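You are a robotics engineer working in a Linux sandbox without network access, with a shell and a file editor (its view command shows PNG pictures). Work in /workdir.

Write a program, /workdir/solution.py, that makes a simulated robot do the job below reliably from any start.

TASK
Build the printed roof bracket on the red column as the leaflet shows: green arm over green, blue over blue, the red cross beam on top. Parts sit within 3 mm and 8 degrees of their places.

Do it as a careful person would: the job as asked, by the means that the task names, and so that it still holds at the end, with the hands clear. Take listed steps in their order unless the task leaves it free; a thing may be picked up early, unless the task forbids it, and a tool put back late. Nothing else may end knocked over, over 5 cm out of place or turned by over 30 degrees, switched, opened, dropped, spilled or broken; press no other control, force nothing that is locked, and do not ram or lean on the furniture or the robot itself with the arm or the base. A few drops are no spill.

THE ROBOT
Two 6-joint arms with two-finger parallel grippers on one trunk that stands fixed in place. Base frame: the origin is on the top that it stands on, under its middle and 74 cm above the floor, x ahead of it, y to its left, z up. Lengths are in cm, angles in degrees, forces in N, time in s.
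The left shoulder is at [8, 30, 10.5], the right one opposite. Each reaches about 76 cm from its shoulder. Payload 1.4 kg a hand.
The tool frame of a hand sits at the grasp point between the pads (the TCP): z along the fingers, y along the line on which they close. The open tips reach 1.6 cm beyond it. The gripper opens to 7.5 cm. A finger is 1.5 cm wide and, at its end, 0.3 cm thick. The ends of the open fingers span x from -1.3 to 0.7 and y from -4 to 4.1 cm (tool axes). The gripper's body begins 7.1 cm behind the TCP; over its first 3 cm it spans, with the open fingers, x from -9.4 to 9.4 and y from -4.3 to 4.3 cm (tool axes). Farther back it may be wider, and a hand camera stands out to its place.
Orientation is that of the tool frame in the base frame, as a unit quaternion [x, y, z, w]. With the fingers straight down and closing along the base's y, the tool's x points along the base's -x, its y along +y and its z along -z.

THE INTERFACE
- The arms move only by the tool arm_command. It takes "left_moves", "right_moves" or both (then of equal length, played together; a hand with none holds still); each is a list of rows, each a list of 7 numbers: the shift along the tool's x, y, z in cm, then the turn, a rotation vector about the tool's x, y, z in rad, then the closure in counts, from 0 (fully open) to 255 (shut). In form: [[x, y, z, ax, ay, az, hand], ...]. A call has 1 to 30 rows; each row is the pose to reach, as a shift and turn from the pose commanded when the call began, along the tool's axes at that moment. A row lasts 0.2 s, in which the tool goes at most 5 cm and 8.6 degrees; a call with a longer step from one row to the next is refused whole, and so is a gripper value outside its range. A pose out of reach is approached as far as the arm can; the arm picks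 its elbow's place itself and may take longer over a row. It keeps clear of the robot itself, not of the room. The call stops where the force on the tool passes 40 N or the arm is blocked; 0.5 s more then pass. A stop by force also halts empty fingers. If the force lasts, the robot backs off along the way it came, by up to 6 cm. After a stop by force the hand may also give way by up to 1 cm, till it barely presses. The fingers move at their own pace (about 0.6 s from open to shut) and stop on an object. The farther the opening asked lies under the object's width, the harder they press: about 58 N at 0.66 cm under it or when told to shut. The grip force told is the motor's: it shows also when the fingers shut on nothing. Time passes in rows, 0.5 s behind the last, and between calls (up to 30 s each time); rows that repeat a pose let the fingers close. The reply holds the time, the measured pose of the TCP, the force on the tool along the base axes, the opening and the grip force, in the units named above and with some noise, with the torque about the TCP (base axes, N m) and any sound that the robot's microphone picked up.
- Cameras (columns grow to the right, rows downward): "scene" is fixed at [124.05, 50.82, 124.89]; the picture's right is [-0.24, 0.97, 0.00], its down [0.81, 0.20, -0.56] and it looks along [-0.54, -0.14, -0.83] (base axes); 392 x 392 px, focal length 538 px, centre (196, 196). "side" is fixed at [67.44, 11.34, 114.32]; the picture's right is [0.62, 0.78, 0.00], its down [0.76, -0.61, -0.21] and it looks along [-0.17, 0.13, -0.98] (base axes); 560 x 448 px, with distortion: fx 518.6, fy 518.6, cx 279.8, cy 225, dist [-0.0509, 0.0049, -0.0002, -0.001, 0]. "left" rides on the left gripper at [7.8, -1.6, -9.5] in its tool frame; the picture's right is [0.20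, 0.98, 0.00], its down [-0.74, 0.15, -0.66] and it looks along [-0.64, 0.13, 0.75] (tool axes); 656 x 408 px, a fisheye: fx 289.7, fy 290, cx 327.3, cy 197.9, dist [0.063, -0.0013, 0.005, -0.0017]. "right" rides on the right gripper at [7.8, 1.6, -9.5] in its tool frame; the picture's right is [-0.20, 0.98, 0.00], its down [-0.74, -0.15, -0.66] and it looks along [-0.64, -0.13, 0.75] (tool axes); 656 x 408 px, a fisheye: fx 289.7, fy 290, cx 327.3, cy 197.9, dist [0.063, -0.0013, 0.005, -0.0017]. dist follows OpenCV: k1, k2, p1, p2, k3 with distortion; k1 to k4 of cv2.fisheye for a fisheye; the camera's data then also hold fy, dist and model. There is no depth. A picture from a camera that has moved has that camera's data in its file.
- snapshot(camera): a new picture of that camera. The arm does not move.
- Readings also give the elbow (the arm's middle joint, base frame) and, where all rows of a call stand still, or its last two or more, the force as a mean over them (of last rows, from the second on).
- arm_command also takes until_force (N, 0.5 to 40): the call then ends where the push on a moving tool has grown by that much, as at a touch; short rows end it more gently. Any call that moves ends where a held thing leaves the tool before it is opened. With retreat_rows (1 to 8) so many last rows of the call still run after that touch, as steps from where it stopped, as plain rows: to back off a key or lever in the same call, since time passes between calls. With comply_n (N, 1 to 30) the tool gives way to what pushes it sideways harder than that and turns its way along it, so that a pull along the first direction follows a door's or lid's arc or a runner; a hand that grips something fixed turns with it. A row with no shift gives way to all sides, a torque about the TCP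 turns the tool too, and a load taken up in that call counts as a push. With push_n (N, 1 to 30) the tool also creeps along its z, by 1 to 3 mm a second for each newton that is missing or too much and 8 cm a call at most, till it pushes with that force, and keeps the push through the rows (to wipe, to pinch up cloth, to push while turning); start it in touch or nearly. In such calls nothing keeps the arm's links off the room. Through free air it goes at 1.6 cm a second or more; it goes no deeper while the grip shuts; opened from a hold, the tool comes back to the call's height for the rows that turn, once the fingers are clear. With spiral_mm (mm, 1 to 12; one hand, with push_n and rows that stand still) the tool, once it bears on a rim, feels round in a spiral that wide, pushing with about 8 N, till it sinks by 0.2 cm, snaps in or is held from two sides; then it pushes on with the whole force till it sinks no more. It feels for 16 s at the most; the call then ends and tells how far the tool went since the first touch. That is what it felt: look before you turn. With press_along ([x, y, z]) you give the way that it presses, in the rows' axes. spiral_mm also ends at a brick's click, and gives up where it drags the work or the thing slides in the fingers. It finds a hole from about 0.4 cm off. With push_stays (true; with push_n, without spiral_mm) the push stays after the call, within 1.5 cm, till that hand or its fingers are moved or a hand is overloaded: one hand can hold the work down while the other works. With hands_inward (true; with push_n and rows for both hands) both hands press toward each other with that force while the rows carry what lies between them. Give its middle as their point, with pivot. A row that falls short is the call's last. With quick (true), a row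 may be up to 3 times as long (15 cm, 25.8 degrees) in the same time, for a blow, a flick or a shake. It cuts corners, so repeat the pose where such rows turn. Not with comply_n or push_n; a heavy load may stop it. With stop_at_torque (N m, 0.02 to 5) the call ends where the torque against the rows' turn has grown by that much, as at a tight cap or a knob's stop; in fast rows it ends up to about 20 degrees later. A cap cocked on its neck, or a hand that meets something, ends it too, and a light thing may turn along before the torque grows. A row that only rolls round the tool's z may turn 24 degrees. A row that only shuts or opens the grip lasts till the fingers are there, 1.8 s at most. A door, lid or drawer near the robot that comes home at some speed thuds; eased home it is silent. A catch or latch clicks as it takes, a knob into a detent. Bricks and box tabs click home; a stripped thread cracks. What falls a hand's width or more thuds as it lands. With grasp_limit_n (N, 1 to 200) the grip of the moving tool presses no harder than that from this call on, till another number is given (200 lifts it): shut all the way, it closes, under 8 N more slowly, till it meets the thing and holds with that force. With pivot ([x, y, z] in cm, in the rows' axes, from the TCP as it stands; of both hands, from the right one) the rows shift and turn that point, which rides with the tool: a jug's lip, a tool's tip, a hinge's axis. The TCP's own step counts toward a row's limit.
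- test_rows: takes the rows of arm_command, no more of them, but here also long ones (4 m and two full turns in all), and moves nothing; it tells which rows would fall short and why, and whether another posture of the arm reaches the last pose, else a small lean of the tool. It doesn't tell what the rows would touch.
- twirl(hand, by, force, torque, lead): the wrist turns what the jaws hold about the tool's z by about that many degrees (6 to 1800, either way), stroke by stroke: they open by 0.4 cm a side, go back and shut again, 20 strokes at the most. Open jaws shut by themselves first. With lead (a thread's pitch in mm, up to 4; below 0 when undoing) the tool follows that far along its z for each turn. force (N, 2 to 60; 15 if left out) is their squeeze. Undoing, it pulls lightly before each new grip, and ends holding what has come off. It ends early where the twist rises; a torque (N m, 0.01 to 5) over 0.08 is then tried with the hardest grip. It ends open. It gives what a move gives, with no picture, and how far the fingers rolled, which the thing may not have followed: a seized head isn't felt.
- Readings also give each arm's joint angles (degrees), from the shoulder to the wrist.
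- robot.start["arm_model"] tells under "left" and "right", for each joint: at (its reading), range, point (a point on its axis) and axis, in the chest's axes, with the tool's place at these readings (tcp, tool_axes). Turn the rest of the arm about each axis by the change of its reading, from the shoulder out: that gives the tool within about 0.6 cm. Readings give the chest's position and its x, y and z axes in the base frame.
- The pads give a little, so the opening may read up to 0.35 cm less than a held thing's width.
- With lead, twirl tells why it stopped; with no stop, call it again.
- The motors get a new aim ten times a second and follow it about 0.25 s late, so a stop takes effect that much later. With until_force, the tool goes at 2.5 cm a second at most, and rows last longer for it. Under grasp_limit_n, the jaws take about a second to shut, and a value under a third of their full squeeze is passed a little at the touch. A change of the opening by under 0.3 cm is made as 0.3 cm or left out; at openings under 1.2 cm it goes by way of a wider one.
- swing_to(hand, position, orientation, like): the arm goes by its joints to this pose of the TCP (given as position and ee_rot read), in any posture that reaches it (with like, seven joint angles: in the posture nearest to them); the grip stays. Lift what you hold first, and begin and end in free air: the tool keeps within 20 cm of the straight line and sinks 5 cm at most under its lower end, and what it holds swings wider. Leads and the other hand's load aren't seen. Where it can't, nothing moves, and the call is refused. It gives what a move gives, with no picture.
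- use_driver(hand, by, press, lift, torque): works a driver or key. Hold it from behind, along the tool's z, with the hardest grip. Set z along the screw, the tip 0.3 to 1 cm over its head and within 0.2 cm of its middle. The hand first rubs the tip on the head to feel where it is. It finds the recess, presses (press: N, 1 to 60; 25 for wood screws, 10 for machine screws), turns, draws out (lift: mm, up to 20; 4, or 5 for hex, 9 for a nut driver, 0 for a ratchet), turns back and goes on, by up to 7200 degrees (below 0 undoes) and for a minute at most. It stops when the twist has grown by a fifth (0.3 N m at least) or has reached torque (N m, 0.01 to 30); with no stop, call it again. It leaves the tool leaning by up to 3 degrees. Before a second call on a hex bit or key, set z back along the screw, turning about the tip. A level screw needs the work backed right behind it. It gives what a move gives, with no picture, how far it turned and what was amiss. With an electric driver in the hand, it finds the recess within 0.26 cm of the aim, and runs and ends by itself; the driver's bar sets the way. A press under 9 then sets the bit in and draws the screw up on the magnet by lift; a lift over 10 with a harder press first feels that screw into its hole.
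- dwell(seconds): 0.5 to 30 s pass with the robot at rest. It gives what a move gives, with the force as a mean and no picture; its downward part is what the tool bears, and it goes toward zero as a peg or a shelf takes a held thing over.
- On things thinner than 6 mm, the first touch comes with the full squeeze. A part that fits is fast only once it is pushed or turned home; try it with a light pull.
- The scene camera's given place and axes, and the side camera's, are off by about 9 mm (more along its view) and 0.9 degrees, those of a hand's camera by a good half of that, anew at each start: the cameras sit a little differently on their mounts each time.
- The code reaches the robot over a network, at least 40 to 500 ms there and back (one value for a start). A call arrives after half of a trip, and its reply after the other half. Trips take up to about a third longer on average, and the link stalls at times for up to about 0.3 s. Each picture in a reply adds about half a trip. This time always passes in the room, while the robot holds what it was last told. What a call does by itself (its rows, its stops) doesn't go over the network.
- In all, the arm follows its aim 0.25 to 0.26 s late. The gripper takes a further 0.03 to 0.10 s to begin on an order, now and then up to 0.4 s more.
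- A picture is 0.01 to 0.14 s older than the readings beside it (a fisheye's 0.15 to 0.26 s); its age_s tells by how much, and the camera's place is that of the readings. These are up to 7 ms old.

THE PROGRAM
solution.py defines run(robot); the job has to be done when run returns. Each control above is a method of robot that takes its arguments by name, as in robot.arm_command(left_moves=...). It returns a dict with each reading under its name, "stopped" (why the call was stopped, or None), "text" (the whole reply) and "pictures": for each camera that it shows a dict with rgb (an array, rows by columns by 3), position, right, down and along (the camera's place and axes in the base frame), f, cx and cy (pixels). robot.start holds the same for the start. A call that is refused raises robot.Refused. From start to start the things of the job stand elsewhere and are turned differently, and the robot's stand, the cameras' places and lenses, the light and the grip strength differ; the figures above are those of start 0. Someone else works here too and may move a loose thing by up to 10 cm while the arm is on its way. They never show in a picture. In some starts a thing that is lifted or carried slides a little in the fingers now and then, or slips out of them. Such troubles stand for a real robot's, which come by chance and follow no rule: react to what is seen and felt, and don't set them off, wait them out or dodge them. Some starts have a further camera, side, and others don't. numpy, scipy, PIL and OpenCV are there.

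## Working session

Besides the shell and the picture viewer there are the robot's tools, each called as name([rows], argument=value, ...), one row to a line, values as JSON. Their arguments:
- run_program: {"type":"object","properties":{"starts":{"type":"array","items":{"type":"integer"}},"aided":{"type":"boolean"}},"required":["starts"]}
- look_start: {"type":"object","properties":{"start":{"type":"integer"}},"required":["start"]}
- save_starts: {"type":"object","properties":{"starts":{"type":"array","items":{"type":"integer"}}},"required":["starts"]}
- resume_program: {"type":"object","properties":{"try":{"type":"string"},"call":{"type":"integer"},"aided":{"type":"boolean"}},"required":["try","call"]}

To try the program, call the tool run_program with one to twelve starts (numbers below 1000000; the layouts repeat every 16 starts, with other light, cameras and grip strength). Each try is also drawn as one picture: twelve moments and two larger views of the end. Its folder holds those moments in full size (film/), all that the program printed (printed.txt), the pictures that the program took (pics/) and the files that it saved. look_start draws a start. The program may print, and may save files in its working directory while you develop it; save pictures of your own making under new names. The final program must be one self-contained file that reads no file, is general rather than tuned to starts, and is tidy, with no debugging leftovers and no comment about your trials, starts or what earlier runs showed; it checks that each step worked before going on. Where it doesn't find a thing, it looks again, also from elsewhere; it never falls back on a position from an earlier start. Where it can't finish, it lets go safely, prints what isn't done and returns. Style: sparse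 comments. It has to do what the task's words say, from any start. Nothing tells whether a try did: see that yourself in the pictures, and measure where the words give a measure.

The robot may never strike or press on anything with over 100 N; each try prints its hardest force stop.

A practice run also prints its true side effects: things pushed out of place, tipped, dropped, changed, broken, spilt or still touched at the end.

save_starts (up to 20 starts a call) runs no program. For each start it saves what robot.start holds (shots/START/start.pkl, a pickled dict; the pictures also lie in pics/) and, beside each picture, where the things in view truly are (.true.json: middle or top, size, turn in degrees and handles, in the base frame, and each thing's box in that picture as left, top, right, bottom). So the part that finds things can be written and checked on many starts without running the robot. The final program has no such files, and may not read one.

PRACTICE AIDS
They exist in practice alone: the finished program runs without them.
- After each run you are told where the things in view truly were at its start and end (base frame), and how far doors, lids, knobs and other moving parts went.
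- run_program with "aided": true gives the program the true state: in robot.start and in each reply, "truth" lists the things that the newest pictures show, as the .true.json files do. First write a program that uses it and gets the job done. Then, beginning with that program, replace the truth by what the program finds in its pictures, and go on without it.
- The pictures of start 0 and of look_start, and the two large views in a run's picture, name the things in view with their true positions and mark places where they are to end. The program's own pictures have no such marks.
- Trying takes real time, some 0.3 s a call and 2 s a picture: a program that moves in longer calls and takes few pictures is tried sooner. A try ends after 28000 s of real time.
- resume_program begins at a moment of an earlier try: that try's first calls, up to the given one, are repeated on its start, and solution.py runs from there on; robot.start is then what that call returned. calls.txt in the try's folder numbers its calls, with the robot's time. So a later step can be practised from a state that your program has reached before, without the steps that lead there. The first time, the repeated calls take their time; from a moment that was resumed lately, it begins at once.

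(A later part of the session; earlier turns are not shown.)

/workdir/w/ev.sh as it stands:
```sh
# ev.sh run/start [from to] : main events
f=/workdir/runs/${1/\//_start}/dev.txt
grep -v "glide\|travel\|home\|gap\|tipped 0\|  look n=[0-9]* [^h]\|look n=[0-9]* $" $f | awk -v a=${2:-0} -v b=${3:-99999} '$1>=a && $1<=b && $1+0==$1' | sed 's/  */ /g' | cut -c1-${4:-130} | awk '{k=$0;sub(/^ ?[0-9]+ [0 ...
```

```bash
cd /workdir/w; bash ev.sh 015/5 0 220 170 | head -50; echo; bash ev.sh 015/9 0 220 170 | head -50; grep -h "DRAG\|EXPECT" ../runs/015_start{0,7,15,6,3}/dev.txt | sed 's/  */ /g' | cut -c1-150
```

```text
 30 64.0 PICK 0.8 block [34.49 38.15 -0.02] grasp [ 0.49 -0. 2.04] lean 7 [ 17. 12. 114. 45. 4. 24.]
 44 88.7 PUT [33.09 14.46 0. ] tilt 0
 47 101.4 look n=14 held 0.99/70 [0.7 0.4 -0.5 0.2 0.5 0.4] B:0.63/43
 54 113.3 SEARCH ['base']
 63 131.6 PICK 0.8 block [52.76 21.86 -0.02] grasp [-0.49 0. 2.04] lean 8 [-12. 53. 50. 71. -6. -53.]
 76 154.3 PUT [14.79 7.4 0. ] tilt 0
 78 158.7 look n=15 held 0.81/64 [1.3 0.3 1.2 0.3 -1.7 0.3]
 85 170.3 DRAG block [72.24 29.32 -0. ] r 66.2 [-10. 0.1 0. ] [ 0. 64. 48. 16. 9. 87.] yaw 82
 98 200.3 EXPECT block True (0.925, 80) [ 0.27 -0.1 1.04]
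 98 200.3 PICK 0.8 block [63.05 29.35 -0.03] grasp [0. 0.7 2.06] lean 30 [-1. 54. 50. 45. -4. -8.]
 111 225.6 PUT [50.24 19.34 0. ] tilt 0
 113 228.2 look n=15 held 0.88/68 [-2.0 0.4 -0.1 0.0 1.5 0.3]
 120 239.3 DRAG block [76.02 35.65 0.01] r 70.3 [-9.03 4.29 0. ] [ 1. 73. 35. 12. 4. -89.] yaw 45
 135 269.8 EXPECT block False None [-0. -0. 1.05]
 135 269.8 SEARCH ['block']
 138 276.2 ADOPT False block [51. 35.42 1.38] up [-0. 0. 1.]
 189 406.9 SETBACK cannot find the block
 189 406.9 SEARCH ['block']
 191 413.9 ADOPT False block [50.97 35.35 1.43] up [-0.01 -0. 1. ]

 30 58.3 SEARCH ['long blue arm']
 41 86.4 ADOPT True long blue arm [31.29 0.82 1.55] up [-0. -0. 1.]
 41 86.4 PICK 0.8 block [55.62 19.12 0. ] grasp [-0.57 0. 1.97] lean 15 [-13. 54. 47. 64. 5. 17.]
 53 109.6 PUT [52.99 13.9 0. ] tilt 0
 55 111.2 look n=15 held 1.00/74 [0.2 0.2 0.1 -0.0 0.6 0.0]
 62 121.6 PICK 0.8 cross beam [63.94 50.09 0.01] grasp [-3.78 0. 1.76] lean 45 [10. 55. 53. 38. 34. 38.]
 75 144.7 PUT [58.12 47.72 0. ] tilt 0
 77 151.4 look n=15 held 0.95/272 [0.6 0.2 -1.8 0.2 0.7 0.3]
 84 161.8 DRAG block [70.35 25.46 -0.03] r 64.5 [-9.98 0.7 0. ] [ -8. 58. 57. 18. 3. -91.] yaw 23
 98 188.2 EXPECT block True (0.8108108108108109, 74) [ 1.15 -0.26 1.05]
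 98 188.2 PICK 0.8 block [62. 25.87 -0.02] grasp [-0.74 0. 1.96] lean 38 [-10. 54. 52. 49. 29. 43.]
 111 213.5 PUT [29.55 9. 0. ] tilt 0
 113 217.4 look n=15 held 0.96/76 [-1.2 0.2 -1.9 0.0 0.3 0.1]
 120 227.8 DRAG block [81.56 38.13 0. ] r 76.0 [-7.79 6.27 0. ] [ 0. 82. 27. 0. 5. -92.] yaw 45
 133 255.4 EXPECT block True (0.9571428571428572, 70) [ 3.1 -1.37 1.05]
 133 255.4 DRAG block [77.22 42.78 0.01] r 72.4 [-6.88 -5.81 0. ] [ 3. 73. 45. -9. 18. -87.] yaw 137
 145 279.3 EXPECT block False None [-0. 0. 1.05]
 145 279.3 SEARCH ['block']
 148 287.4 ADOPT False block [31.25 0.87 1.55] up [-0. -0. 1.]
 196 397.7 SETBACK cannot find the block
 196 397.7 SEARCH ['block']
 198 403.2 ADOPT False block [31.23 0.85 1.56] up [0. 0. 1.]
 206 415.0 ADOPT False block [31.22 0.85 1.56] up [0. 0. 1.]
 73 151.3 DRAG block [70.44 32.9 -0.02] r 64.5 [-9.77 2.15 0. ] [ -6. 68. 35. 31. 21. -65.] yaw 71
 90 185.6 EXPECT block True (0.8545454545454545, 55) [ 4.63 -1.86 1.06]
 112 226.2 DRAG block [73.49 37.14 -0.02] r 67.9 [-9.94 -1.05 0. ] [ 5. 58. 65. -6. -11. -105.] yaw 113
 125 255.2 EXPECT block False (0.38028169014084506, 71) [ 0.37 -0.12 1.05]
 93 182.6 DRAG block [75.3 36.81 -0.01] r 69.6 [-9.36 -3.52 0. ] [ 8. 67. 51. 2. -25. -102.] yaw 153
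 109 213.2 EXPECT block True (0.8636363636363636, 88) [0.93 1.31 1.05]
 109 213.2 DRAG block [67.33 34.73 -0.01] r 61.5 [-9.43 -3.32 0. ] [ 6. 48. 82. -1. -22. -104.] yaw 140
 122 237.3 EXPECT block True (0.927710843373494, 83) [-0.05 0.38 1.05]
 55 112.1 DRAG block [66.51 24.72 0.01] r 60.7 [-8.86 -1.56 0. ] [-10. 52. 69. 9. 5. -87.] yaw 119
 69 141.0 EXPECT block False (0.6, 65) [0.35 1.85 1.05]
 80 159.0 DRAG block [58.62 25.26 0. ] r 52.8 [-2.96 -0.51 0. ] [-17. 36. 95. 5. 27. -84.] yaw 93
 93 190.9 EXPECT block True (0.717391304347826, 46) [ 0.13 -0.76 1.05]
 116 233.1 DRAG block [70.61 28.56 -0.03] r 64.6 [-9.71 -2.37 0. ] [ -9. 61. 55. 12. 17. -88.] yaw 62
 130 264.1 EXPECT block True (0.7012987012987013, 77) [0.32 0.5 1.05]
 118 208.1 DRAG block [70.81 34.46 -0.02] r 65.0 [-9.46 -3.25 0. ] [ 2. 65. 41. 32. 16. 106.] yaw 87
 131 233.6 EXPECT block True (0.8375, 80) [ 0.54 -0.13 1.05]
```

```bash
cd /workdir/w; cat multi.py; cat dr.py; sed -n 150,318p ../s/b_vision.py
```

```text
# multi.py [-s -c -k -n] run:idx ... ; overlay of the state BEFORE the look if idx ends with b
from show import *
a=argparse.ArgumentParser();a.add_argument('items',nargs='+');a.add_argument('-s',type=float,default=1.)
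a.add_argument('-c',default=None);a.add_argument('-n',action='store_true');a.add_argument('-k',type=int,default=2);a=a.parse_args()
ims=[];RR={}
for it in a.items:
    run,n=it.split(':');run=run.replace('/','_start');b=n.endswith('b');n=int(n.rstrip('b'))
    R=RR.setdefault(run,None) or load_run(run);RR[run]=R;g=gain_of(R[1],R[4])
    sc,q,gap=scene_at(R,n,b);v=View(picture(R[1],n,R[4]),g)
    im=cv2.resize(np.clip(v.image,0,255).astype(np.uint8)[:,:,::-1],None,fx=a.s,fy=a.s,interpolation=cv2.INTER_CUBIC) if a.n else overlay(v,sc,q,gap,a.s)
    if a.c: x0,y0,x1,y1=[int(int(x)*a.s) for x in a.c.split(',')];im=im[y0:y1,x0:x1]
    im=np.ascontiguousarray(im);cv2.putText(im,it,(4,16),0,.5,(255,255,0),1);ims.append(im)
sheet(ims,min(a.k,len(ims)))
from show import *
import re,sys
for run in sys.argv[1:]:
    R=load_run(run);st,LOG,ST,leaf,h=R
    L=open(f'/workdir/runs/{run}/dev.txt').read().split('\n')
    for i,l in enumerate(L):
        if ' DRAG block' not in l: continue
        v=[float(x) for x in re.findall(r'-?\d+\.?\d*',l)]
        n0=int(v[0]);pos=np.array(v[2:5]);pull=np.array(v[6:9])
        if pos[2]>.3: continue
        # find the calls of the drag
        looks=[s for s in ST if s[0]>n0][:3]
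        if len(looks)<3: continue
        a,b=looks[1][0],looks[2][0]
        sc,q,gap=scene_at(R,a)
        p=min(sc.of_kind('block'),key=lambda p:norm(p.T[:3,3]-pos))
        calls=[l for l in LOG[a:b] if l[0]=='arm_command']
        if len(calls)<3: continue
        way=unit(pull)
        out=[]
        for c in calls[-3:-1]:
            r=c[2];T=sc.tool(read_joints(r,h));out.append((T,r[h+'_wrist_force']))
        T=out[0][0]
        tips=apply(T,SHUT_TIPS)
        d=p.shapes[0].distance(apply(inv(p.T),tips))
        k=d.argmin();touch=tips[k]-p.centre()
        yaw=np.degrees(np.arctan2(np.cross(way,p.T[:3,0])[2],way@p.T[:3,0]))%180
        after=min((T2 for k2,T2,_,_ in looks[2][4] if k2=='block'),key=lambda T2:norm(T2[:2,3]-(pos+pull)[:2]))
        print(run[-6:],n0,'yaw %3.0f behind %.1f aside %.1f z %.1f flat %.1f pen %.2f pitch %.0f'%(yaw,-touch@way,np.cross(way,touch)[2],touch[2],1.6-SHUT_TIPS[k,2],d[k],np.degrees(np.arccos(-T[2,2]))),'ytilt %.2f'%T[2,1],'xtilt %.2f'%T[2,0],'F',out[0][1],out[1][1],'dz %.2f'%(out[1][0][2,3]-T[2,3]),'moved %.1f/%.1f'%((after[:3,3]-pos)@way,norm(pull)),'TUMBLED' if after[2,2]<.9 else '')

def trace(bodies, rays):
    depth, hit = np.full(len(rays), np.inf), np.full(len(rays), -1)
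    for i, body in enumerate(bodies):
        d = body.shape.cast(inv(body.T)[:3, 3], rays @ body.T[:3, :3])
        nearer = d < depth
        depth[nearer], hit[nearer] = d[nearer], i
    return depth, hit


def grid(centre, half, z, cell=CELL):
    steps = np.arange(-half, half + 1) * cell
    return np.stack(np.broadcast_arrays(centre[0] + steps, centre[1] + steps[:, None], z), -1)


def grow(mask, cells):
    return cv2.dilate(mask.astype(np.uint8), cv2.getStructuringElement(cv2.MORPH_ELLIPSE, (2 * cells + 1,) * 2)) > 0


class TopView:
    """A picture laid out on a level plane, in which upright parts are found by their outlines."""

    def __init__(self, view, camera, bodies, centre, reach):
        self.eye = camera[:3, 3]
        self.points = grid(centre, int(reach / CELL), 1.)
        self.local = apply(inv(camera), self.points)
        self.labels = view.sample(view.labels, self.local)
        steep = self.eye[2] - 1 > .27 * norm(self.local, axis=2)
        self.valid = (view.sample(view.valid, self.local) > 0) & steep
        self.dull = grow(~grow(~np.isin(self.labels, (GREY, DARK)), 4), 5)
        self.bodies, self.camera = list(bodies), camera

    def covered(self, where):
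        """What of the given cells lies behind things that are known already."""
        mask = np.zeros(self.valid.shape, bool)
        mask[where] = trace(self.bodies, unit(self.local[where]))[1] >= 0
        return mask

    def shadow(self, shape, T, centre, half):
        mask = np.zeros((2 * half + 1,) * 2, np.uint8)
        for piece in shape.pieces:
            sight = apply(T, piece) - self.eye
            flat = self.eye[:2] + sight[:, :2] * (1 - self.eye[2]) / np.minimum(sight[:, 2:], -1)
            corners = np.round(((flat - centre[:2]) / CELL + half) * 16).astype(np.int32)
            cv2.fillConvexPoly(mask, cv2.convexHull(corners), 1, shift=4)
        return mask

    def match(self, kind, blob):
        """The pose of a part of this kind that best covers the blob, its score, and whether it shows whole."""
        shapes, cells = SHAPES[kind], np.argwhere(blob)
        row, col = cells.mean(0).round().astype(int)
        centre = self.points[row, col]
        slant = norm(centre[:2] - self.eye[:2]) / (self.eye[2] - centre[2])
        half = int((shapes[0].radius * 1.15 + (9 if kind == 'base' else 2.5) * slant + 1) / CELL)
        play = int(min(np.ptp(cells, axis=0).max() / 2 + 6, 40))
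        size = half + play
        near = np.zeros_like(blob)
        near[max(0, row - size):row + size + 1, max(0, col - size):col + size + 1] = True

        def cut(layer):
            return np.pad(layer, size)[row:row + 2 * size + 1, col:col + 2 * size + 1]

        labels, known = cut(self.labels), cut(self.covered(near & self.valid))
        unknown = known | ~cut(self.valid) | (cut(self.dull) & (kind != 'base'))
        worth = [np.where(unknown, .05 - .3 * known, np.where(labels == s.colour, 1, -.8)).astype(np.float32)
                 * (.2 if s.colour == GREY else 1) for s in shapes]
        best = -np.inf, None
        for yaw in np.arange(0, 360 / FOLDS[kind], 10 if shapes[0].radius < 5 else 4) * DEG:
            T = shift(*centre[:2]) @ turn(Z, yaw)
            masks = [self.shadow(s, T, centre, half) for s in shapes]
            masks[0] = masks[0] > sum(masks[1:])
            score = sum(cv2.matchTemplate(w, m.astype(np.float32), cv2.TM_CCORR) for w, m in zip(worth, masks))
            r, c = np.unravel_index(score.argmax(), score.shape)
            if score[r, c] > best[0]:
                best = score[r, c], shift((c - play) * CELL, (r - play) * CELL) @ T
        score, T = best
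        masks = [self.shadow(s, T, centre, size) > 0 for s in shapes]
        whole, masks[0] = np.any(masks, 0), masks[0] > sum(masks[1:])
        ring = grow(whole, 4) & ~grow(whole, 2) & ~known & cut(self.valid)
        filled = min((labels[m & ~unknown] == s.colour).sum() / (m & ~unknown).sum().clip(1) for s, m in zip(shapes, masks))
        on_table = np.isin(labels[ring], (WOOD, RED, ORANGE, YELLOW, GREEN, BLUE)).sum() >= .5 * ring.sum()
        return score, T, filled > .6 and unknown[whole].mean() < .15 and on_table

    def find(self, region):
        """Parts that the known things don't account for."""
        found = []
        for colour in (RED, ORANGE, GREEN, BLUE, YELLOW):
            kinds = [k for k, shapes in SHAPES.items() if shapes[-1].colour == colour]
            left = (self.labels == colour) & self.valid
            left &= ~grow(self.covered(left), 3)
            for _ in range(12):
                count, index, stats, _ = cv2.connectedComponentsWithStats(left.astype(np.uint8))
                if count < 2 or stats[1:, 4].max() * CELL ** 2 < (4 if colour == YELLOW else 11):
                    break
                blob = index == 1 + stats[1:, 4].argmax()
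                if region(self.points[blob].mean(0)):
                    (_, T, whole), kind = max(((self.match(k, blob), k) for k in kinds), key=lambda m: m[0][0])
                    if whole:
                        found.append((kind, T))
                        self.bodies += [Body(s, inv(self.camera) @ T, None) for s in SHAPES[kind]]
                        blob = grow(self.covered(blob), 3) if self.covered(blob).any() else blob
                left &= ~blob
        return found


Blob = namedtuple('Blob', 'point ray area extent')
COMPASS = turn(Z, np.arange(16) * np.pi / 8)[:, :2, 0].T.astype(np.float32)


class Silhouette:
    """The patches of one colour in a picture that the known things don't account for."""

    def __init__(self, view, camera, bodies, colour):
        self.view, self.camera, self.eye = view, camera, camera[:3, 3]
        rays, coloured = view.rays(), view.labels == colour
        depth, hit = (a.reshape(coloured.shape) for a in trace(bodies, rays.reshape(-1, 3)))
        known = np.array([b.shape.colour == colour or b.shape is LEAFLET for b in bodies] + [False])[hit]
        self.depth = (np.minimum(depth, 999) * view.valid).astype(np.float32)
        self.outside = cv2.distanceTransform((~coloured).astype(np.uint8), cv2.DIST_L2, 5)
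        rays = rays @ camera[:3, :3].T
        depth = np.minimum(depth, self.eye[2] / np.maximum(-rays[..., 2], 1e-3)) - 1
        strange = grow(~grow(~coloured | grow(known, 4), 2), 2) & (view.valid > 0) & (depth < 75)
        count, index = cv2.connectedComponents(strange.astype(np.uint8))
        self.blobs = []
        for mask in (index == i for i in range(1, count)):
            ray, far = unit(rays[mask].mean(0)), np.median(depth[mask])
            area = mask.sum() * (far / view.f) ** 2
            if area > 1.5:
                self.blobs.append(Blob(self.eye + far * ray, ray, area, (np.argwhere(mask)[:, ::-1] @ COMPASS).max(0)))

    def near(self, point, radius):
        """The blob that lies nearest to the point, and any others within the radius."""
        misses = [norm(np.cross(blob.ray, point - self.eye)) for blob in self.blobs]
        return [self.blobs[i] for i in np.argsort(misses) if misses[i] < max(radius, min(min(misses) + .01, 7))]

    def mismatch(self, points, blobs):
        """How far (cm) each set of points lies outside the colour, and falls short of covering the blobs."""
        view, P = self.view, apply(inv(self.camera), points).astype(np.float32)
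        depth, pixels = norm(P, axis=2), view.project(P)
        hidden = cv2.remap(self.depth, pixels, None, cv2.INTER_NEAREST) < depth - .3
        outside = cv2.remap(self.outside, pixels, None, cv2.INTER_LINEAR) * ~hidden * depth / view.f
        short = (np.max([b.extent for b in blobs], 0) - (pixels @ COMPASS).max(1)) * depth[:, :1] / view.f
        return 3 * np.minimum(outside, 2).mean(1) + np.clip(short, 0, 2).mean(1)


def likely_poses(kind, silhouettes, point, random):
    """The poses near the point, of whatever tilt, that best explain the silhouettes."""
    shape = SHAPES[kind][0]
    for _ in range(3):
        seen = [(s, blobs) for s in silhouettes for blobs in [s.near(point, shape.radius - 2)] if blobs]
        across = [(np.eye(3) - np.outer(ray, ray), s.eye) for s, blobs in seen
                  for ray in [unit(sum(b.ray * b.area for b in blobs))]] + [(.02 * np.eye(3), point)]
        point = np.linalg.solve(sum(A for A, _ in across), sum(A @ eye for A, eye in across))
    if len(seen) < 2:
        return []
    points = np.vstack([shape.corners, shape.points[::len(shape.points) // 50]]) - shape.centre
    rests = np.array([pose(T[:3, :3], np.zeros(3)) for T in tilts(kind, (0, 55, 90, 135, 180))])
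    poses = (shift(*point) @ turn(Z, np.arange(0, 360, 24) * DEG)[:, None] @ rests).reshape(-1, 4, 4)
    half = shape.high - shape.centre
    scale = np.r_[1, 1, 1, 1 / np.hypot(half[[1, 2, 0]], half[[2, 0, 1]])]
    for step in np.geomspace(.15 * shape.radius, .04, 45):
        twists = random.normal(size=(10, len(poses), 6)) * (random.random((10, len(poses), 6)) < .5) * scale * step
        twists[0] = 0
        trials = poses @ exp(twists.reshape(-1, 6)).reshape(10, -1, 4, 4)
        P = apply(trials.reshape(-1, 4, 4), points)
        costs = (sum(s.mismatch(P, blobs) for s, blobs in seen) + np.maximum(0, -P[..., 2].min(1))).reshape(10, -1)
        order = np.argsort(costs.min(0))[:max(24, int(.95 * len(poses)))]
        poses = trials[costs.argmin(0)[order], order]
    return list(poses @ shift(*-shape.centre))
```

```bash
cd /workdir/w; python dr.py 015_start5 015_start9 015_start0 015_start7 015_start15 015_start6; grep " look" ../runs/015_start5/dev.txt | awk '$1>=120 && $1<=160' | cut -c1-80;  python multi.py 015/5:126 015/5:131 015/5:135 015/5:138 -k 2
```

```text
start5 85 yaw  82 behind 1.4 aside 0.3 z 1.0 flat 2.0 pen -0.03 pitch 52 ytilt -0.78 xtilt -0.13 F [8.2, -0.3, 0.9] [1.4, -0.5, 2.1] dz 0.19 moved 9.2/10.0 
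start5 120 yaw  45 behind 0.2 aside -1.9 z 1.1 flat 1.8 pen 0.01 pitch 59 ytilt 0.86 xtilt -0.01 F [7.2, 1.3, -0.8] [2.3, -1.1, -0.2] dz -1.17 moved -1.1/10.0 
start9 84 yaw  22 behind 1.2 aside 0.6 z 1.2 flat 1.5 pen 0.15 pitch 49 ytilt 0.75 xtilt 0.00 F [1.4, 0.6, 1.3] [2.1, -1.5, 0.7] dz 0.00 moved 8.4/10.0 
start9 120 yaw  45 behind 1.0 aside 0.5 z 1.2 flat 0.0 pen 0.18 pitch 72 ytilt 0.95 xtilt -0.00 F [1.9, 0.4, -0.5] [4.4, -0.5, -0.3] dz -0.98 moved 6.3/10.0 
start9 133 yaw 137 behind 1.2 aside -0.7 z 1.1 flat 0.0 pen 0.01 pitch 72 ytilt 0.95 xtilt -0.00 F [2.4, 0.2, 0.9] [3.3, -0.2, 1.3] dz 0.94 moved 37.1/9.0 
start0 73 yaw  70 behind -0.6 aside -1.7 z 0.9 flat 0.8 pen -0.09 pitch 48 ytilt 0.74 xtilt -0.02 F [0.3, -0.9, 0.6] [2.8, -0.9, -0.8] dz -1.34 moved 4.5/10.0 
start0 112 yaw 113 behind 1.3 aside -0.2 z 1.1 flat 0.8 pen 0.06 pitch 60 ytilt 0.85 xtilt 0.16 F [2.5, -0.6, 0.7] [1.3, 0.3, 0.0] dz 0.12 moved 9.1/10.0 
start7 93 yaw 153 behind 1.7 aside -0.5 z 1.0 flat 1.8 pen -0.06 pitch 64 ytilt 0.90 xtilt 0.01 F [3.6, 0.7, 0.8] [3.0, -0.1, 0.4] dz 0.27 moved 8.2/10.0 
start7 109 yaw 139 behind 1.8 aside -0.1 z 1.1 flat 1.5 pen 0.01 pitch 56 ytilt 0.83 xtilt 0.02 F [2.2, -0.5, 1.5] [2.4, 2.1, 1.7] dz 0.12 moved 9.4/10.0 
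tart15 55 yaw 119 behind 1.7 aside 0.5 z 0.9 flat 2.5 pen -0.15 pitch 48 ytilt 0.74 xtilt -0.00 F [3.2, -0.9, 1.2] [2.6, -0.4, 2.2] dz 0.20 moved 7.8/9.0 
tart15 80 yaw  93 behind 1.5 aside 0.4 z 1.2 flat 0.2 pen 0.11 pitch 48 ytilt 0.71 xtilt 0.24 F [1.8, -0.6, 1.7] [1.8, 0.0, 1.6] dz 0.06 moved 2.5/3.0 
tart15 116 yaw  62 behind 1.7 aside -0.4 z 1.0 flat 1.5 pen -0.09 pitch 52 ytilt 0.78 xtilt 0.13 F [2.3, -1.9, 2.1] [2.2, -0.9, 0.7] dz 0.32 moved 9.1/10.0 
start6 118 yaw  87 behind 1.4 aside -0.2 z 1.0 flat 1.5 pen -0.09 pitch 43 ytilt -0.69 xtilt 0.01 F [7.6, 0.5, 1.4] [2.3, 1.0, 1.3] dz 0.24 moved 9.0/10.0 
 120  239.3   look n=15 
 124  250.9   look n=15 
 128  256.4   look n=15 
 135  269.8   look n=14  P:0.40/20
 138  276.2   look n=14  B:0.60/35
 140  281.3   look n=14 
 142  286.5   look n=14  B:0.61/28
 144  291.4   look n=14 
 146  295.6   look n=14  B:0.63/38 B:0.54/35
 148  300.0   look n=14 
 150  305.0   look n=14 
 152  309.5   look n=14 
 154  314.8   look n=14 
 156  319.9   look n=14 
 158  324.6   look n=14  B:0.69/54
 160  329.2   look n=14 Traceback (most recent call last):
  File "/workdir/w/multi.py", line 9, in <module>
    sc,q,gap=scene_at(R,n,b);v=View(picture(R[1],n,R[4]),g)
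                                    ~~~~~~~^^^^^^^^^^^^^
  File "/workdir/w/show.py", line 8, in picture
    p=dict(LOG[n-1][2]['pictures'][hand]);p['rgb']=cv2.imdecode(p['rgb'],1);return p
           ~~~~~~~~~~~~~~~~~~~~~~~^^^^^^
KeyError: 'left'
```

```bash
cd /workdir/w; python multi.py 015/5:128 015/5:135 015/5:138 015/5:140 015/9:141 015/9:145 -k 2 2>&1 | tail -1;  grep " look" ../runs/015_start9/dev.txt | awk '$1>=133 && $1<=156' | cut -c1-80
```

```text
KeyError: 'left'
 133  255.4   look n=15 
 136  264.2   look n=15 
 140  269.2   look n=15 
 145  279.3   look n=14 
 148  287.4   look n=14  CB:0.63/83
 150  291.9   look n=14  B:0.37/27
 152  297.5   look n=14 
 154  300.5   look n=14 
 156  303.8   look n=14  B:0.68/34 B:0.60/40
```

```bash
cd /workdir/w; python multi.py 015/5:128 015/5:135 015/5:138 015/5:140 015/9:140 015/9:145 -k 2 2>&1 | tail -1
```

```text
(no output)
```

View /workdir/w/a.png

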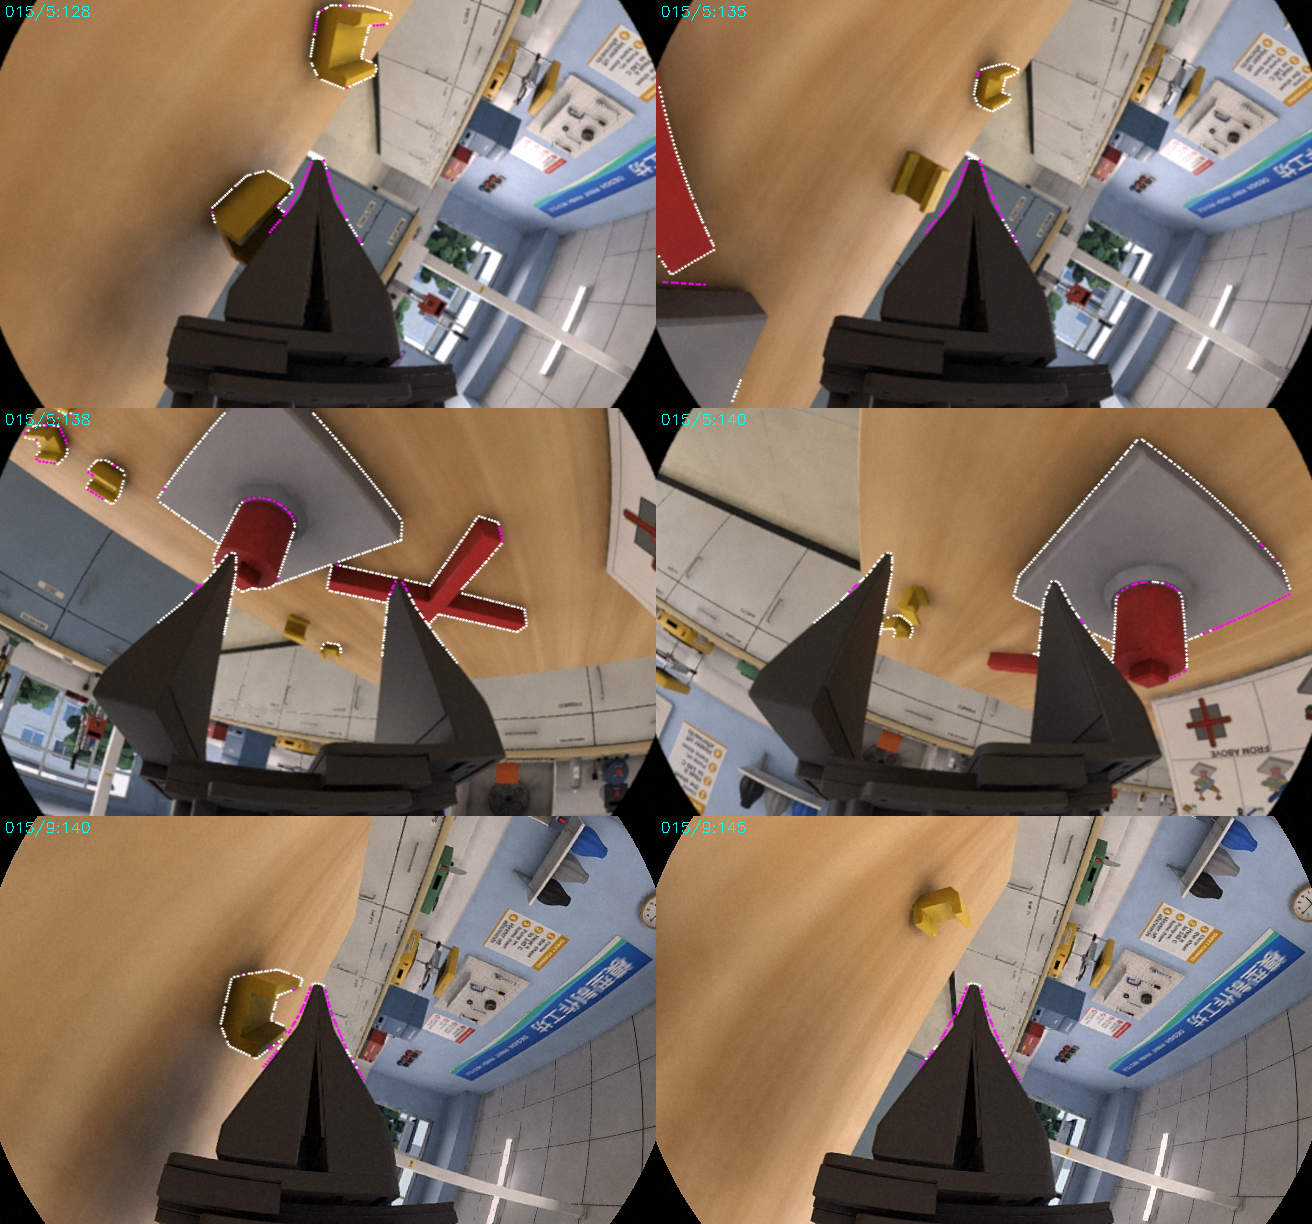

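```bash
cd /workdir/w; grep -n -B4 "out of reach" ../runs/015_start3/dev.txt | sed 's/  */ /g' | cut -c1-150 | head -60
```

```text
103- 118 245.8 glide [1.0 -1.2 1.3 -0.3 -0.1 -0.2]
104- 119 247.4 glide [-1.1 0.2 -0.5 -0.2 -0.1 0.3]
105- 122 251.8 look n=15 
106- 122 251.8 PICK cap [ -0.97 -12.55 -0. ] grasp [0. 1.11 2.74] lean 8 [118. -11. 136. 46. 5. 37.]
107: 124 265.8 SETBACK right hand out of reach, approached as far as the arm can
108- 124 265.8 PICK cap [ -0.97 -12.55 -0. ] grasp [-0. -2. 2.4] lean 0 [116. -10. 137. 50. 1. 39.]
109- 126 270.4 travel 1 free 2.1 [-0.23 -0.08 -0.26 0.07 0.13 0.32]
110- 128 271.7 look n=15 
111: 129 273.8 SETBACK right hand out of reach, approached as far as the arm can
112- 129 273.8 PICK cap [ -0.95 -12.52 0. ] grasp [-0. -2. 2.8] lean 0 [115. -10. 136. 51. 1. 40.]
113- 130 273.8 REFUSED swing_to it found no way there; nothing moved
114: 131 277.0 SETBACK right hand out of reach, approached as far as the arm can
115- 131 277.0 PICK cap [ -0.95 -12.52 0. ] grasp [0. 1.2 2.4] lean 0 [121. -4. 131. 49. 1. 35.]
116- 132 277.0 REFUSED swing_to it found no way there; nothing moved
117: 133 280.0 SETBACK right hand out of reach, approached as far as the arm can
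118- 133 280.0 PICK cap [ -0.95 -12.52 0. ] grasp [0. 1.11 2.34] lean 8 [117. -10. 136. 45. 6. 38.]
119- 134 280.0 REFUSED swing_to it found no way there; nothing moved
120: 135 283.1 SETBACK right hand out of reach, approached as far as the arm can
121- 135 283.1 PICK cap [ -0.95 -12.52 0. ] grasp [-2.17 0. 2.67] lean 15 [114. -23. 144. 45. -10. -48.]
122- 136 283.1 REFUSED swing_to it found no way there; nothing moved
123: 137 286.9 SETBACK right hand out of reach, approached as far as the arm can
124- 137 286.9 PICK cap [ -0.95 -12.52 0. ] grasp [0. 1.2 2.8] lean 0 [121. -4. 131. 50. 1. 35.]
125- 138 286.9 REFUSED swing_to it found no way there; nothing moved
126: 139 290.0 SETBACK right hand out of reach, approached as far as the arm can
127- 139 290.0 PICK cap [ -0.95 -12.52 0. ] grasp [-0. -2. 2.8] lean 0 [115. -10. 136. 51. 1. 40.]
128- 140 290.0 REFUSED swing_to it found no way there; nothing moved
129: 141 293.2 SETBACK right hand out of reach, approached as far as the arm can
--
489- 547 1030.4 glide [1.4 -0.0 2.4 0.2 0.3 -0.2]
490- 548 1030.4 tipped 0.00
491- 549 1032.7 glide [1.3 0.9 3.3 0.1 0.0 -0.0]
492- 550 1034.4 glide [2.2 -0.1 5.1 -0.1 -0.5 -0.2]
493: 552 1038.8 SETBACK right hand out of reach, approached as far as the arm can
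```

```bash
cd /workdir/w; grep -n "long green arm does not show" ../runs/015_start7/dev.txt | head -2; awk '$1>=395 && $1<=560' ../runs/015_start7/dev.txt | grep -v "glide\|travel\|gap" | sed 's/  */ /g' | cut -c1-150 | head -70
```

```text
306: 360  653.9 SETBACK the long green arm does not show where it was
 399 724.7 home 0.66 [-0.4 -0.1 -1.2 -0.1 0.2 0.1]
 401 726.5 tipped 0.04
 405 732.9 look n=15 
 405 732.9 PLACED 7 long green arm [-0.1 0.3 0.5 -0.0 -0.5 0.4] goal [-0.7 0.5 0.4 -0.0 0.0 0.0] (0.9398496240601504, 133)
 405 732.9 PICK long blue arm [28.64 23.78 -0. ] grasp [-9. 0. 2.06] lean -30 [-70. 4. 137. 51. 25. -62.]
 409 743.4 look n=15 
 410 746.2 home 0.40 [-0.2 -0.3 0.1 -0.1 0.1 -0.1]
 413 749.9 look n=15 
 415 753.0 home 0.58 [-0.3 0.5 0.7 0.4 0.0 0.0]
 417 757.6 PUT [48.93 40.01 12.69] tilt 0
 420 769.7 look n=15 held 1.00/107 [0.2 0.2 -0.3 -0.2 -0.3 0.1]
 424 775.3 look n=15 held 1.00/105 [0.6 0.0 -0.6 -0.4 -0.8 0.1] B5:0.50/38 B3:0.44/41
 430 783.3 home 0.35 [-0.3 0.1 1.1 0.1 -0.1 0.0]
 435 797.0 WIGGLE long blue arm [2.4 0.4 3.9 0.0 0.0 0.0]
 436 797.0 tipped 0.13
 438 805.8 WIGGLE long blue arm [3.3 -0.1 7.9 0.0 0.0 0.0]
 438 805.8 SETBACK the long blue arm does not go in
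 439 808.0 PUT [48.9 40.02 12.69] tilt 0
 441 809.6 look n=15 held 1.00/127 [0.4 0.1 -0.5 -0.3 -0.8 0.0] B4:0.00/99
 445 815.5 look n=15 held 1.00/135 [0.1 0.2 -0.2 -0.3 -0.9 0.0] B5:0.47/40 B3:0.46/41
 453 825.5 home 0.49 [-0.1 0.1 -0.6 -0.3 0.0 -0.1]
 456 836.2 WIGGLE long blue arm [1.3 0.7 5.5 0.0 0.0 0.0]
 456 836.2 SETBACK the long blue arm does not go in
 457 838.4 PUT [48.93 40.17 12.69] tilt 0
 459 840.0 look n=15 held 1.00/126 [0.2 0.2 -0.3 -0.3 -0.9 0.0] B:0.57/28
 463 845.5 look n=15 held 1.00/134 [0.2 0.2 -0.2 -0.3 -1.0 0.0] B5:0.55/38 B:0.69/29 B3:0.51/41
 468 852.1 home 0.28 [0.1 0.2 -0.1 0.1 -0.0 -0.1]
 472 864.5 WIGGLE long blue arm [1.4 -2.0 5.9 0.0 0.0 0.0]
 472 864.5 SETBACK the long blue arm does not go in
 473 866.7 PUT [49.09 40. 12.7 ] tilt 0
 475 868.3 look n=15 held 1.00/126 [0.4 0.1 -0.4 -0.3 -1.1 0.1] B:0.61/28
 479 873.8 look n=15 held 1.00/130 [0.3 0.1 -0.3 -0.3 -1.2 0.1] B5:0.51/39 B3:0.51/41
 482 877.9 home 0.28 [-0.1 0.2 0.2 0.1 -0.2 -0.1]
 485 888.6 WIGGLE long blue arm [1.0 1.6 3.1 0.0 0.0 0.0]
 486 888.6 tipped 0.13
 488 897.7 WIGGLE long blue arm [1.8 2.1 7.3 0.0 0.0 0.0]
 488 897.7 SETBACK the long blue arm does not go in
 489 899.8 PUT [49.11 40.17 12.7 ] tilt 0
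 491 901.5 look n=15 held 1.00/134 [0.2 0.2 -0.2 -0.2 -1.1 0.1]
 495 907.2 look n=15 held 1.00/134 [0.2 0.2 -0.2 -0.2 -1.1 0.0] B5:0.53/40 B:0.59/29 B3:0.49/41
 503 917.2 home 0.49 [-0.1 -0.2 -1.9 -0.1 0.2 -0.1]
 506 927.9 WIGGLE long blue arm [1.1 0.7 2.6 0.0 0.0 0.0]
 507 927.9 tipped 0.02
 509 937.0 WIGGLE long blue arm [1.6 -0.9 4.5 0.0 0.0 0.0]
 509 937.0 SETBACK the long blue arm does not go in
 510 939.1 PUT [49.04 40.1 12.71] tilt 0
 512 941.0 look n=15 held 0.99/125 [0.3 0.2 -0.3 -0.2 -1.2 0.1] B4:0.00/99 B:0.64/28 B3:0.60/15 LG7:0.55/112
 516 946.9 look n=15 held 1.00/133 [0.3 0.1 -0.4 -0.2 -1.3 0.1] B5:0.50/38 B:0.66/29 B3:0.51/35 LG7:0.59/92
 519 951.5 home 0.36 [-0.4 -0.1 -0.7 0.0 -0.1 0.0]
 523 956.8 tipped 0.20
 525 965.6 WIGGLE long blue arm [2.5 0.2 6.0 0.0 0.0 0.0]
 525 965.6 SETBACK the long blue arm does not go in
 526 967.8 PUT [48.97 40.03 12.69] tilt 0
 528 969.4 look n=15 held 1.00/115 [0.5 0.1 -0.4 -0.2 -1.4 0.1] B3:0.47/19 LG7:0.62/91
 532 975.0 look n=15 held 1.00/134 [0.5 0.1 -0.5 -0.2 -1.5 0.1] B5:0.51/37 B:0.62/29
 534 977.9 home 0.16 [0.1 -0.1 -0.3 0.2 -0.0 -0.0]
 538 990.0 WIGGLE long blue arm [-0.2 -1.0 6.3 0.0 0.0 0.0]
 538 990.0 SETBACK the long blue arm does not go in
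 539 992.2 PUT [48.99 40.18 12.69] tilt 0
 541 993.8 look n=15 held 0.96/112 [0.5 0.1 -0.4 -0.2 -1.5 0.1] B:0.50/28
 545 999.3 look n=15 held 1.00/120 [0.2 0.1 -0.3 -0.2 -1.4 0.1] B5:0.50/40 B:0.57/28
 547 1002.2 home 0.23 [-0.1 -0.1 0.1 0.1 -0.1 -0.0]
 551 1007.8 tipped 0.20
 553 1016.6 WIGGLE long blue arm [3.5 0.7 7.4 0.0 0.0 0.0]
 553 1016.6 SETBACK the long blue arm does not go in
 554 1018.8 PUT [49.13 40.02 12.72] tilt 0
 556 1020.4 look n=15 held 1.00/125 [0.5 0.1 -0.4 -0.2 -1.5 0.1] B:0.61/28
 560 1026.0 look n=15 held 1.00/134 [0.5 0.1 -0.4 -0.2 -1.6 0.1] B5:0.47/40
```

```bash
cd /workdir/w; awk '$1>=417 && $1<=440' ../runs/015_start7/dev.txt | sed 's/  */ /g' | cut -c1-110; awk '$1>=560 && $1<=600' ../runs/015_start7/dev.txt | sed 's/  */ /g' | cut -c1-110 | head -32; python multi.py 015/7:424 015/7:445 -s 2 -c 150,0,520,260; cat rel.py | head -30
```

```text
 417 757.6 gap 1.74
 417 757.6 PUT [48.93 40.01 12.69] tilt 0
 419 769.7 travel 2 free 2.4 [-0.34 -0.33 0.34 0.01 1.35 -0.04]
 420 769.7 look n=15 held 1.00/107 [0.2 0.2 -0.3 -0.2 -0.3 0.1]
 421 772.3 glide [-1.0 0.6 -3.9 0.6 1.0 -0.1]
 422 773.9 glide [0.3 0.5 1.3 0.1 0.1 -0.1]
 423 775.3 glide [-0.1 -0.2 -2.4 -0.4 0.1 0.3]
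 424 775.3 look n=15 held 1.00/105 [0.6 0.0 -0.6 -0.4 -0.8 0.1] B5:0.50/38 B3:0.44/41
 430 783.3 home 0.35 [-0.3 0.1 1.1 0.1 -0.1 0.0]
 431 785.3 glide [-0.2 0.8 1.2 0.2 -0.2 0.1]
 432 786.7 glide [-0.5 0.6 0.6 0.1 -0.1 0.1]
 433 788.7 glide [1.1 0.8 3.0 0.2 -0.6 0.0]
 434 790.2 glide [1.7 0.3 5.7 0.4 -1.1 -0.0]
 435 797.0 WIGGLE long blue arm [2.4 0.4 3.9 0.0 0.0 0.0]
 436 797.0 tipped 0.13
 437 799.0 glide [1.3 0.3 6.7 0.1 -1.4 0.0]
 438 805.8 WIGGLE long blue arm [3.3 -0.1 7.9 0.0 0.0 0.0]
 438 805.8 SETBACK the long blue arm does not go in
 439 808.0 PUT [48.9 40.02 12.69] tilt 0
 440 809.6 travel 1 free 2.1 [ 0.01 0.21 0.18 0.12 0.48 -0.22]
 560 1026.0 look n=15 held 1.00/134 [0.5 0.1 -0.4 -0.2 -1.6 0.1] B5:0.47/40
 561 1027.8 home 0.24 [0.1 -0.3 -0.3 0.3 -0.1 0.0]
 562 1029.8 glide [0.9 -0.3 4.6 -0.2 -0.9 0.1]
 563 1036.6 WIGGLE long blue arm [0.9 -0.7 0.6 0.0 0.0 0.0]
 564 1038.5 glide [2.4 -0.9 4.0 -0.6 -0.8 0.2]
 565 1045.3 WIGGLE long blue arm [2.5 -0.9 5.8 0.0 0.0 0.0]
 565 1045.3 SETBACK the long blue arm does not go in
 566 1047.5 PUT [49.14 40.17 12.72] tilt 0
 567 1049.1 travel 1 free 2.5 [-0.02 -0.9 1.57 -0.74 0.54 0.25]
 568 1049.1 look n=15 held 0.99/127 [0.5 0.1 -0.5 -0.2 -1.5 0.1]
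 569 1051.6 glide [-1.9 0.5 -4.3 0.0 1.0 0.1]
 570 1053.2 glide [0.3 0.4 -0.8 0.3 0.1 0.0]
 571 1054.6 glide [1.0 0.1 -0.6 0.3 0.1 0.0]
 572 1054.6 look n=15 held 1.00/125 [0.7 0.1 -0.6 -0.3 -1.8 0.1] B5:0.54/39 B:0.68/28
 573 1056.3 home 0.31 [-0.1 0.1 -0.1 0.0 0.3 0.1]
 574 1058.4 glide [-0.8 -0.4 0.6 0.0 0.3 0.0]
 575 1060.3 glide [-0.3 0.6 3.6 0.2 -0.3 0.0]
 576 1061.9 glide [0.2 0.2 6.9 -0.1 -0.7 -0.1]
 577 1068.7 WIGGLE long blue arm [-1.0 0.1 -1.8 0.0 0.0 0.0]
 578 1068.7 tipped 0.12
 579 1070.7 glide [-1.2 -0.2 1.1 -0.4 -0.2 -0.1]
 580 1072.1 glide [-1.4 -0.9 1.8 -0.3 -0.3 -0.0]
 583 1076.2 look n=15 B5:0.69/16
 583 1076.2 PLACED 8 long blue arm [0.3 -0.2 0.8 -0.4 -0.1 -0.3] goal [0.1 -1.3 0.8 -0.0 0.0 0.0] (1.0, 120)
 583 1076.2 PICK block [33.58 38.61 -0.02] grasp [ 0.74 -0. 1.96] lean 37 [ 8. -9. 143. 15. 20. 32.]
 584 1082.3 travel 1 free 2.0 [ 0.27 0.17 -0.18 0.05 -0.32 0.18]
 586 1083.5 look n=15 
 587 1086.3 glide [0.2 -0.1 1.6 0.1 -0.1 -0.2]
 587 1086.3 home 0.28 [0.2 -0.1 1.6 0.1 -0.1 -0.2]
 588 1088.3 glide [0.7 0.4 1.4 0.1 -0.2 -0.1]
 589 1090.1 glide [-0.2 -0.6 0.2 -0.1 0.2 0.1]
 590 1090.1 look n=15 P:0.56/117
# believed minus true position of the held part relative to the base, at each picture near the base (mm; radial, tangential, z, yaw)
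from show import *
for run in sys.argv[1:]:
    R=load_run(run.replace('/','_start'));st,LOG,ST,leaf,h=R;out=[]
    for n,q,gap,err,parts in ST:
        held=[p for p in parts if p[3]];base=[p for p in parts if p[0]=='base']
        tr=LOG[n-1][2].get('truth')
        if not held or not base or not tr: continue
        sc,q,gap=scene_at(R,n);k=held[0][0];T=sc.tool(q)@held[0][1];B=base[0][1]
        c=apply(T,SHAPES[k][0].centre[None])[0]
        if norm(c[:2]-B[:2,3])>11: continue
        t=[x for x in tr if NAME.get(x['name'],x['name'])==k];tb=[x for x in tr if x['name']=='column base']
        if not t or not tb: continue
        t=min(t,key=lambda x:norm(np.array(x['centre'])-c));tb=tb[0]
        th=heading(B)-tb['yaw']*DEG;th=(th+np.pi/4)%(np.pi/2)-np.pi/4
        d=np.array(t['centre'])-[*tb['centre'][:2],0];d=turn(Z,th)[:3,:3]@d
        e=(c-B[:3,3]*(1,1,0))-d;a=np.arctan2(*(B[:2,3]-FOOT[h][:2])[::-1]);e=turn(Z,-a)[:3,:3]@e
        y=(heading(T)-th-t['yaw']*DEG+np.pi/4)%(np.pi/2)-np.pi/4
        out.append('%d %s z%.1f [%.1f %.1f %.1f] y%.1f'%(n,''.join(w[0] for w in k.split()[:2]).upper(),T[2,3],*(10*e),y/DEG))
    print(run,' | '.join(out))
```

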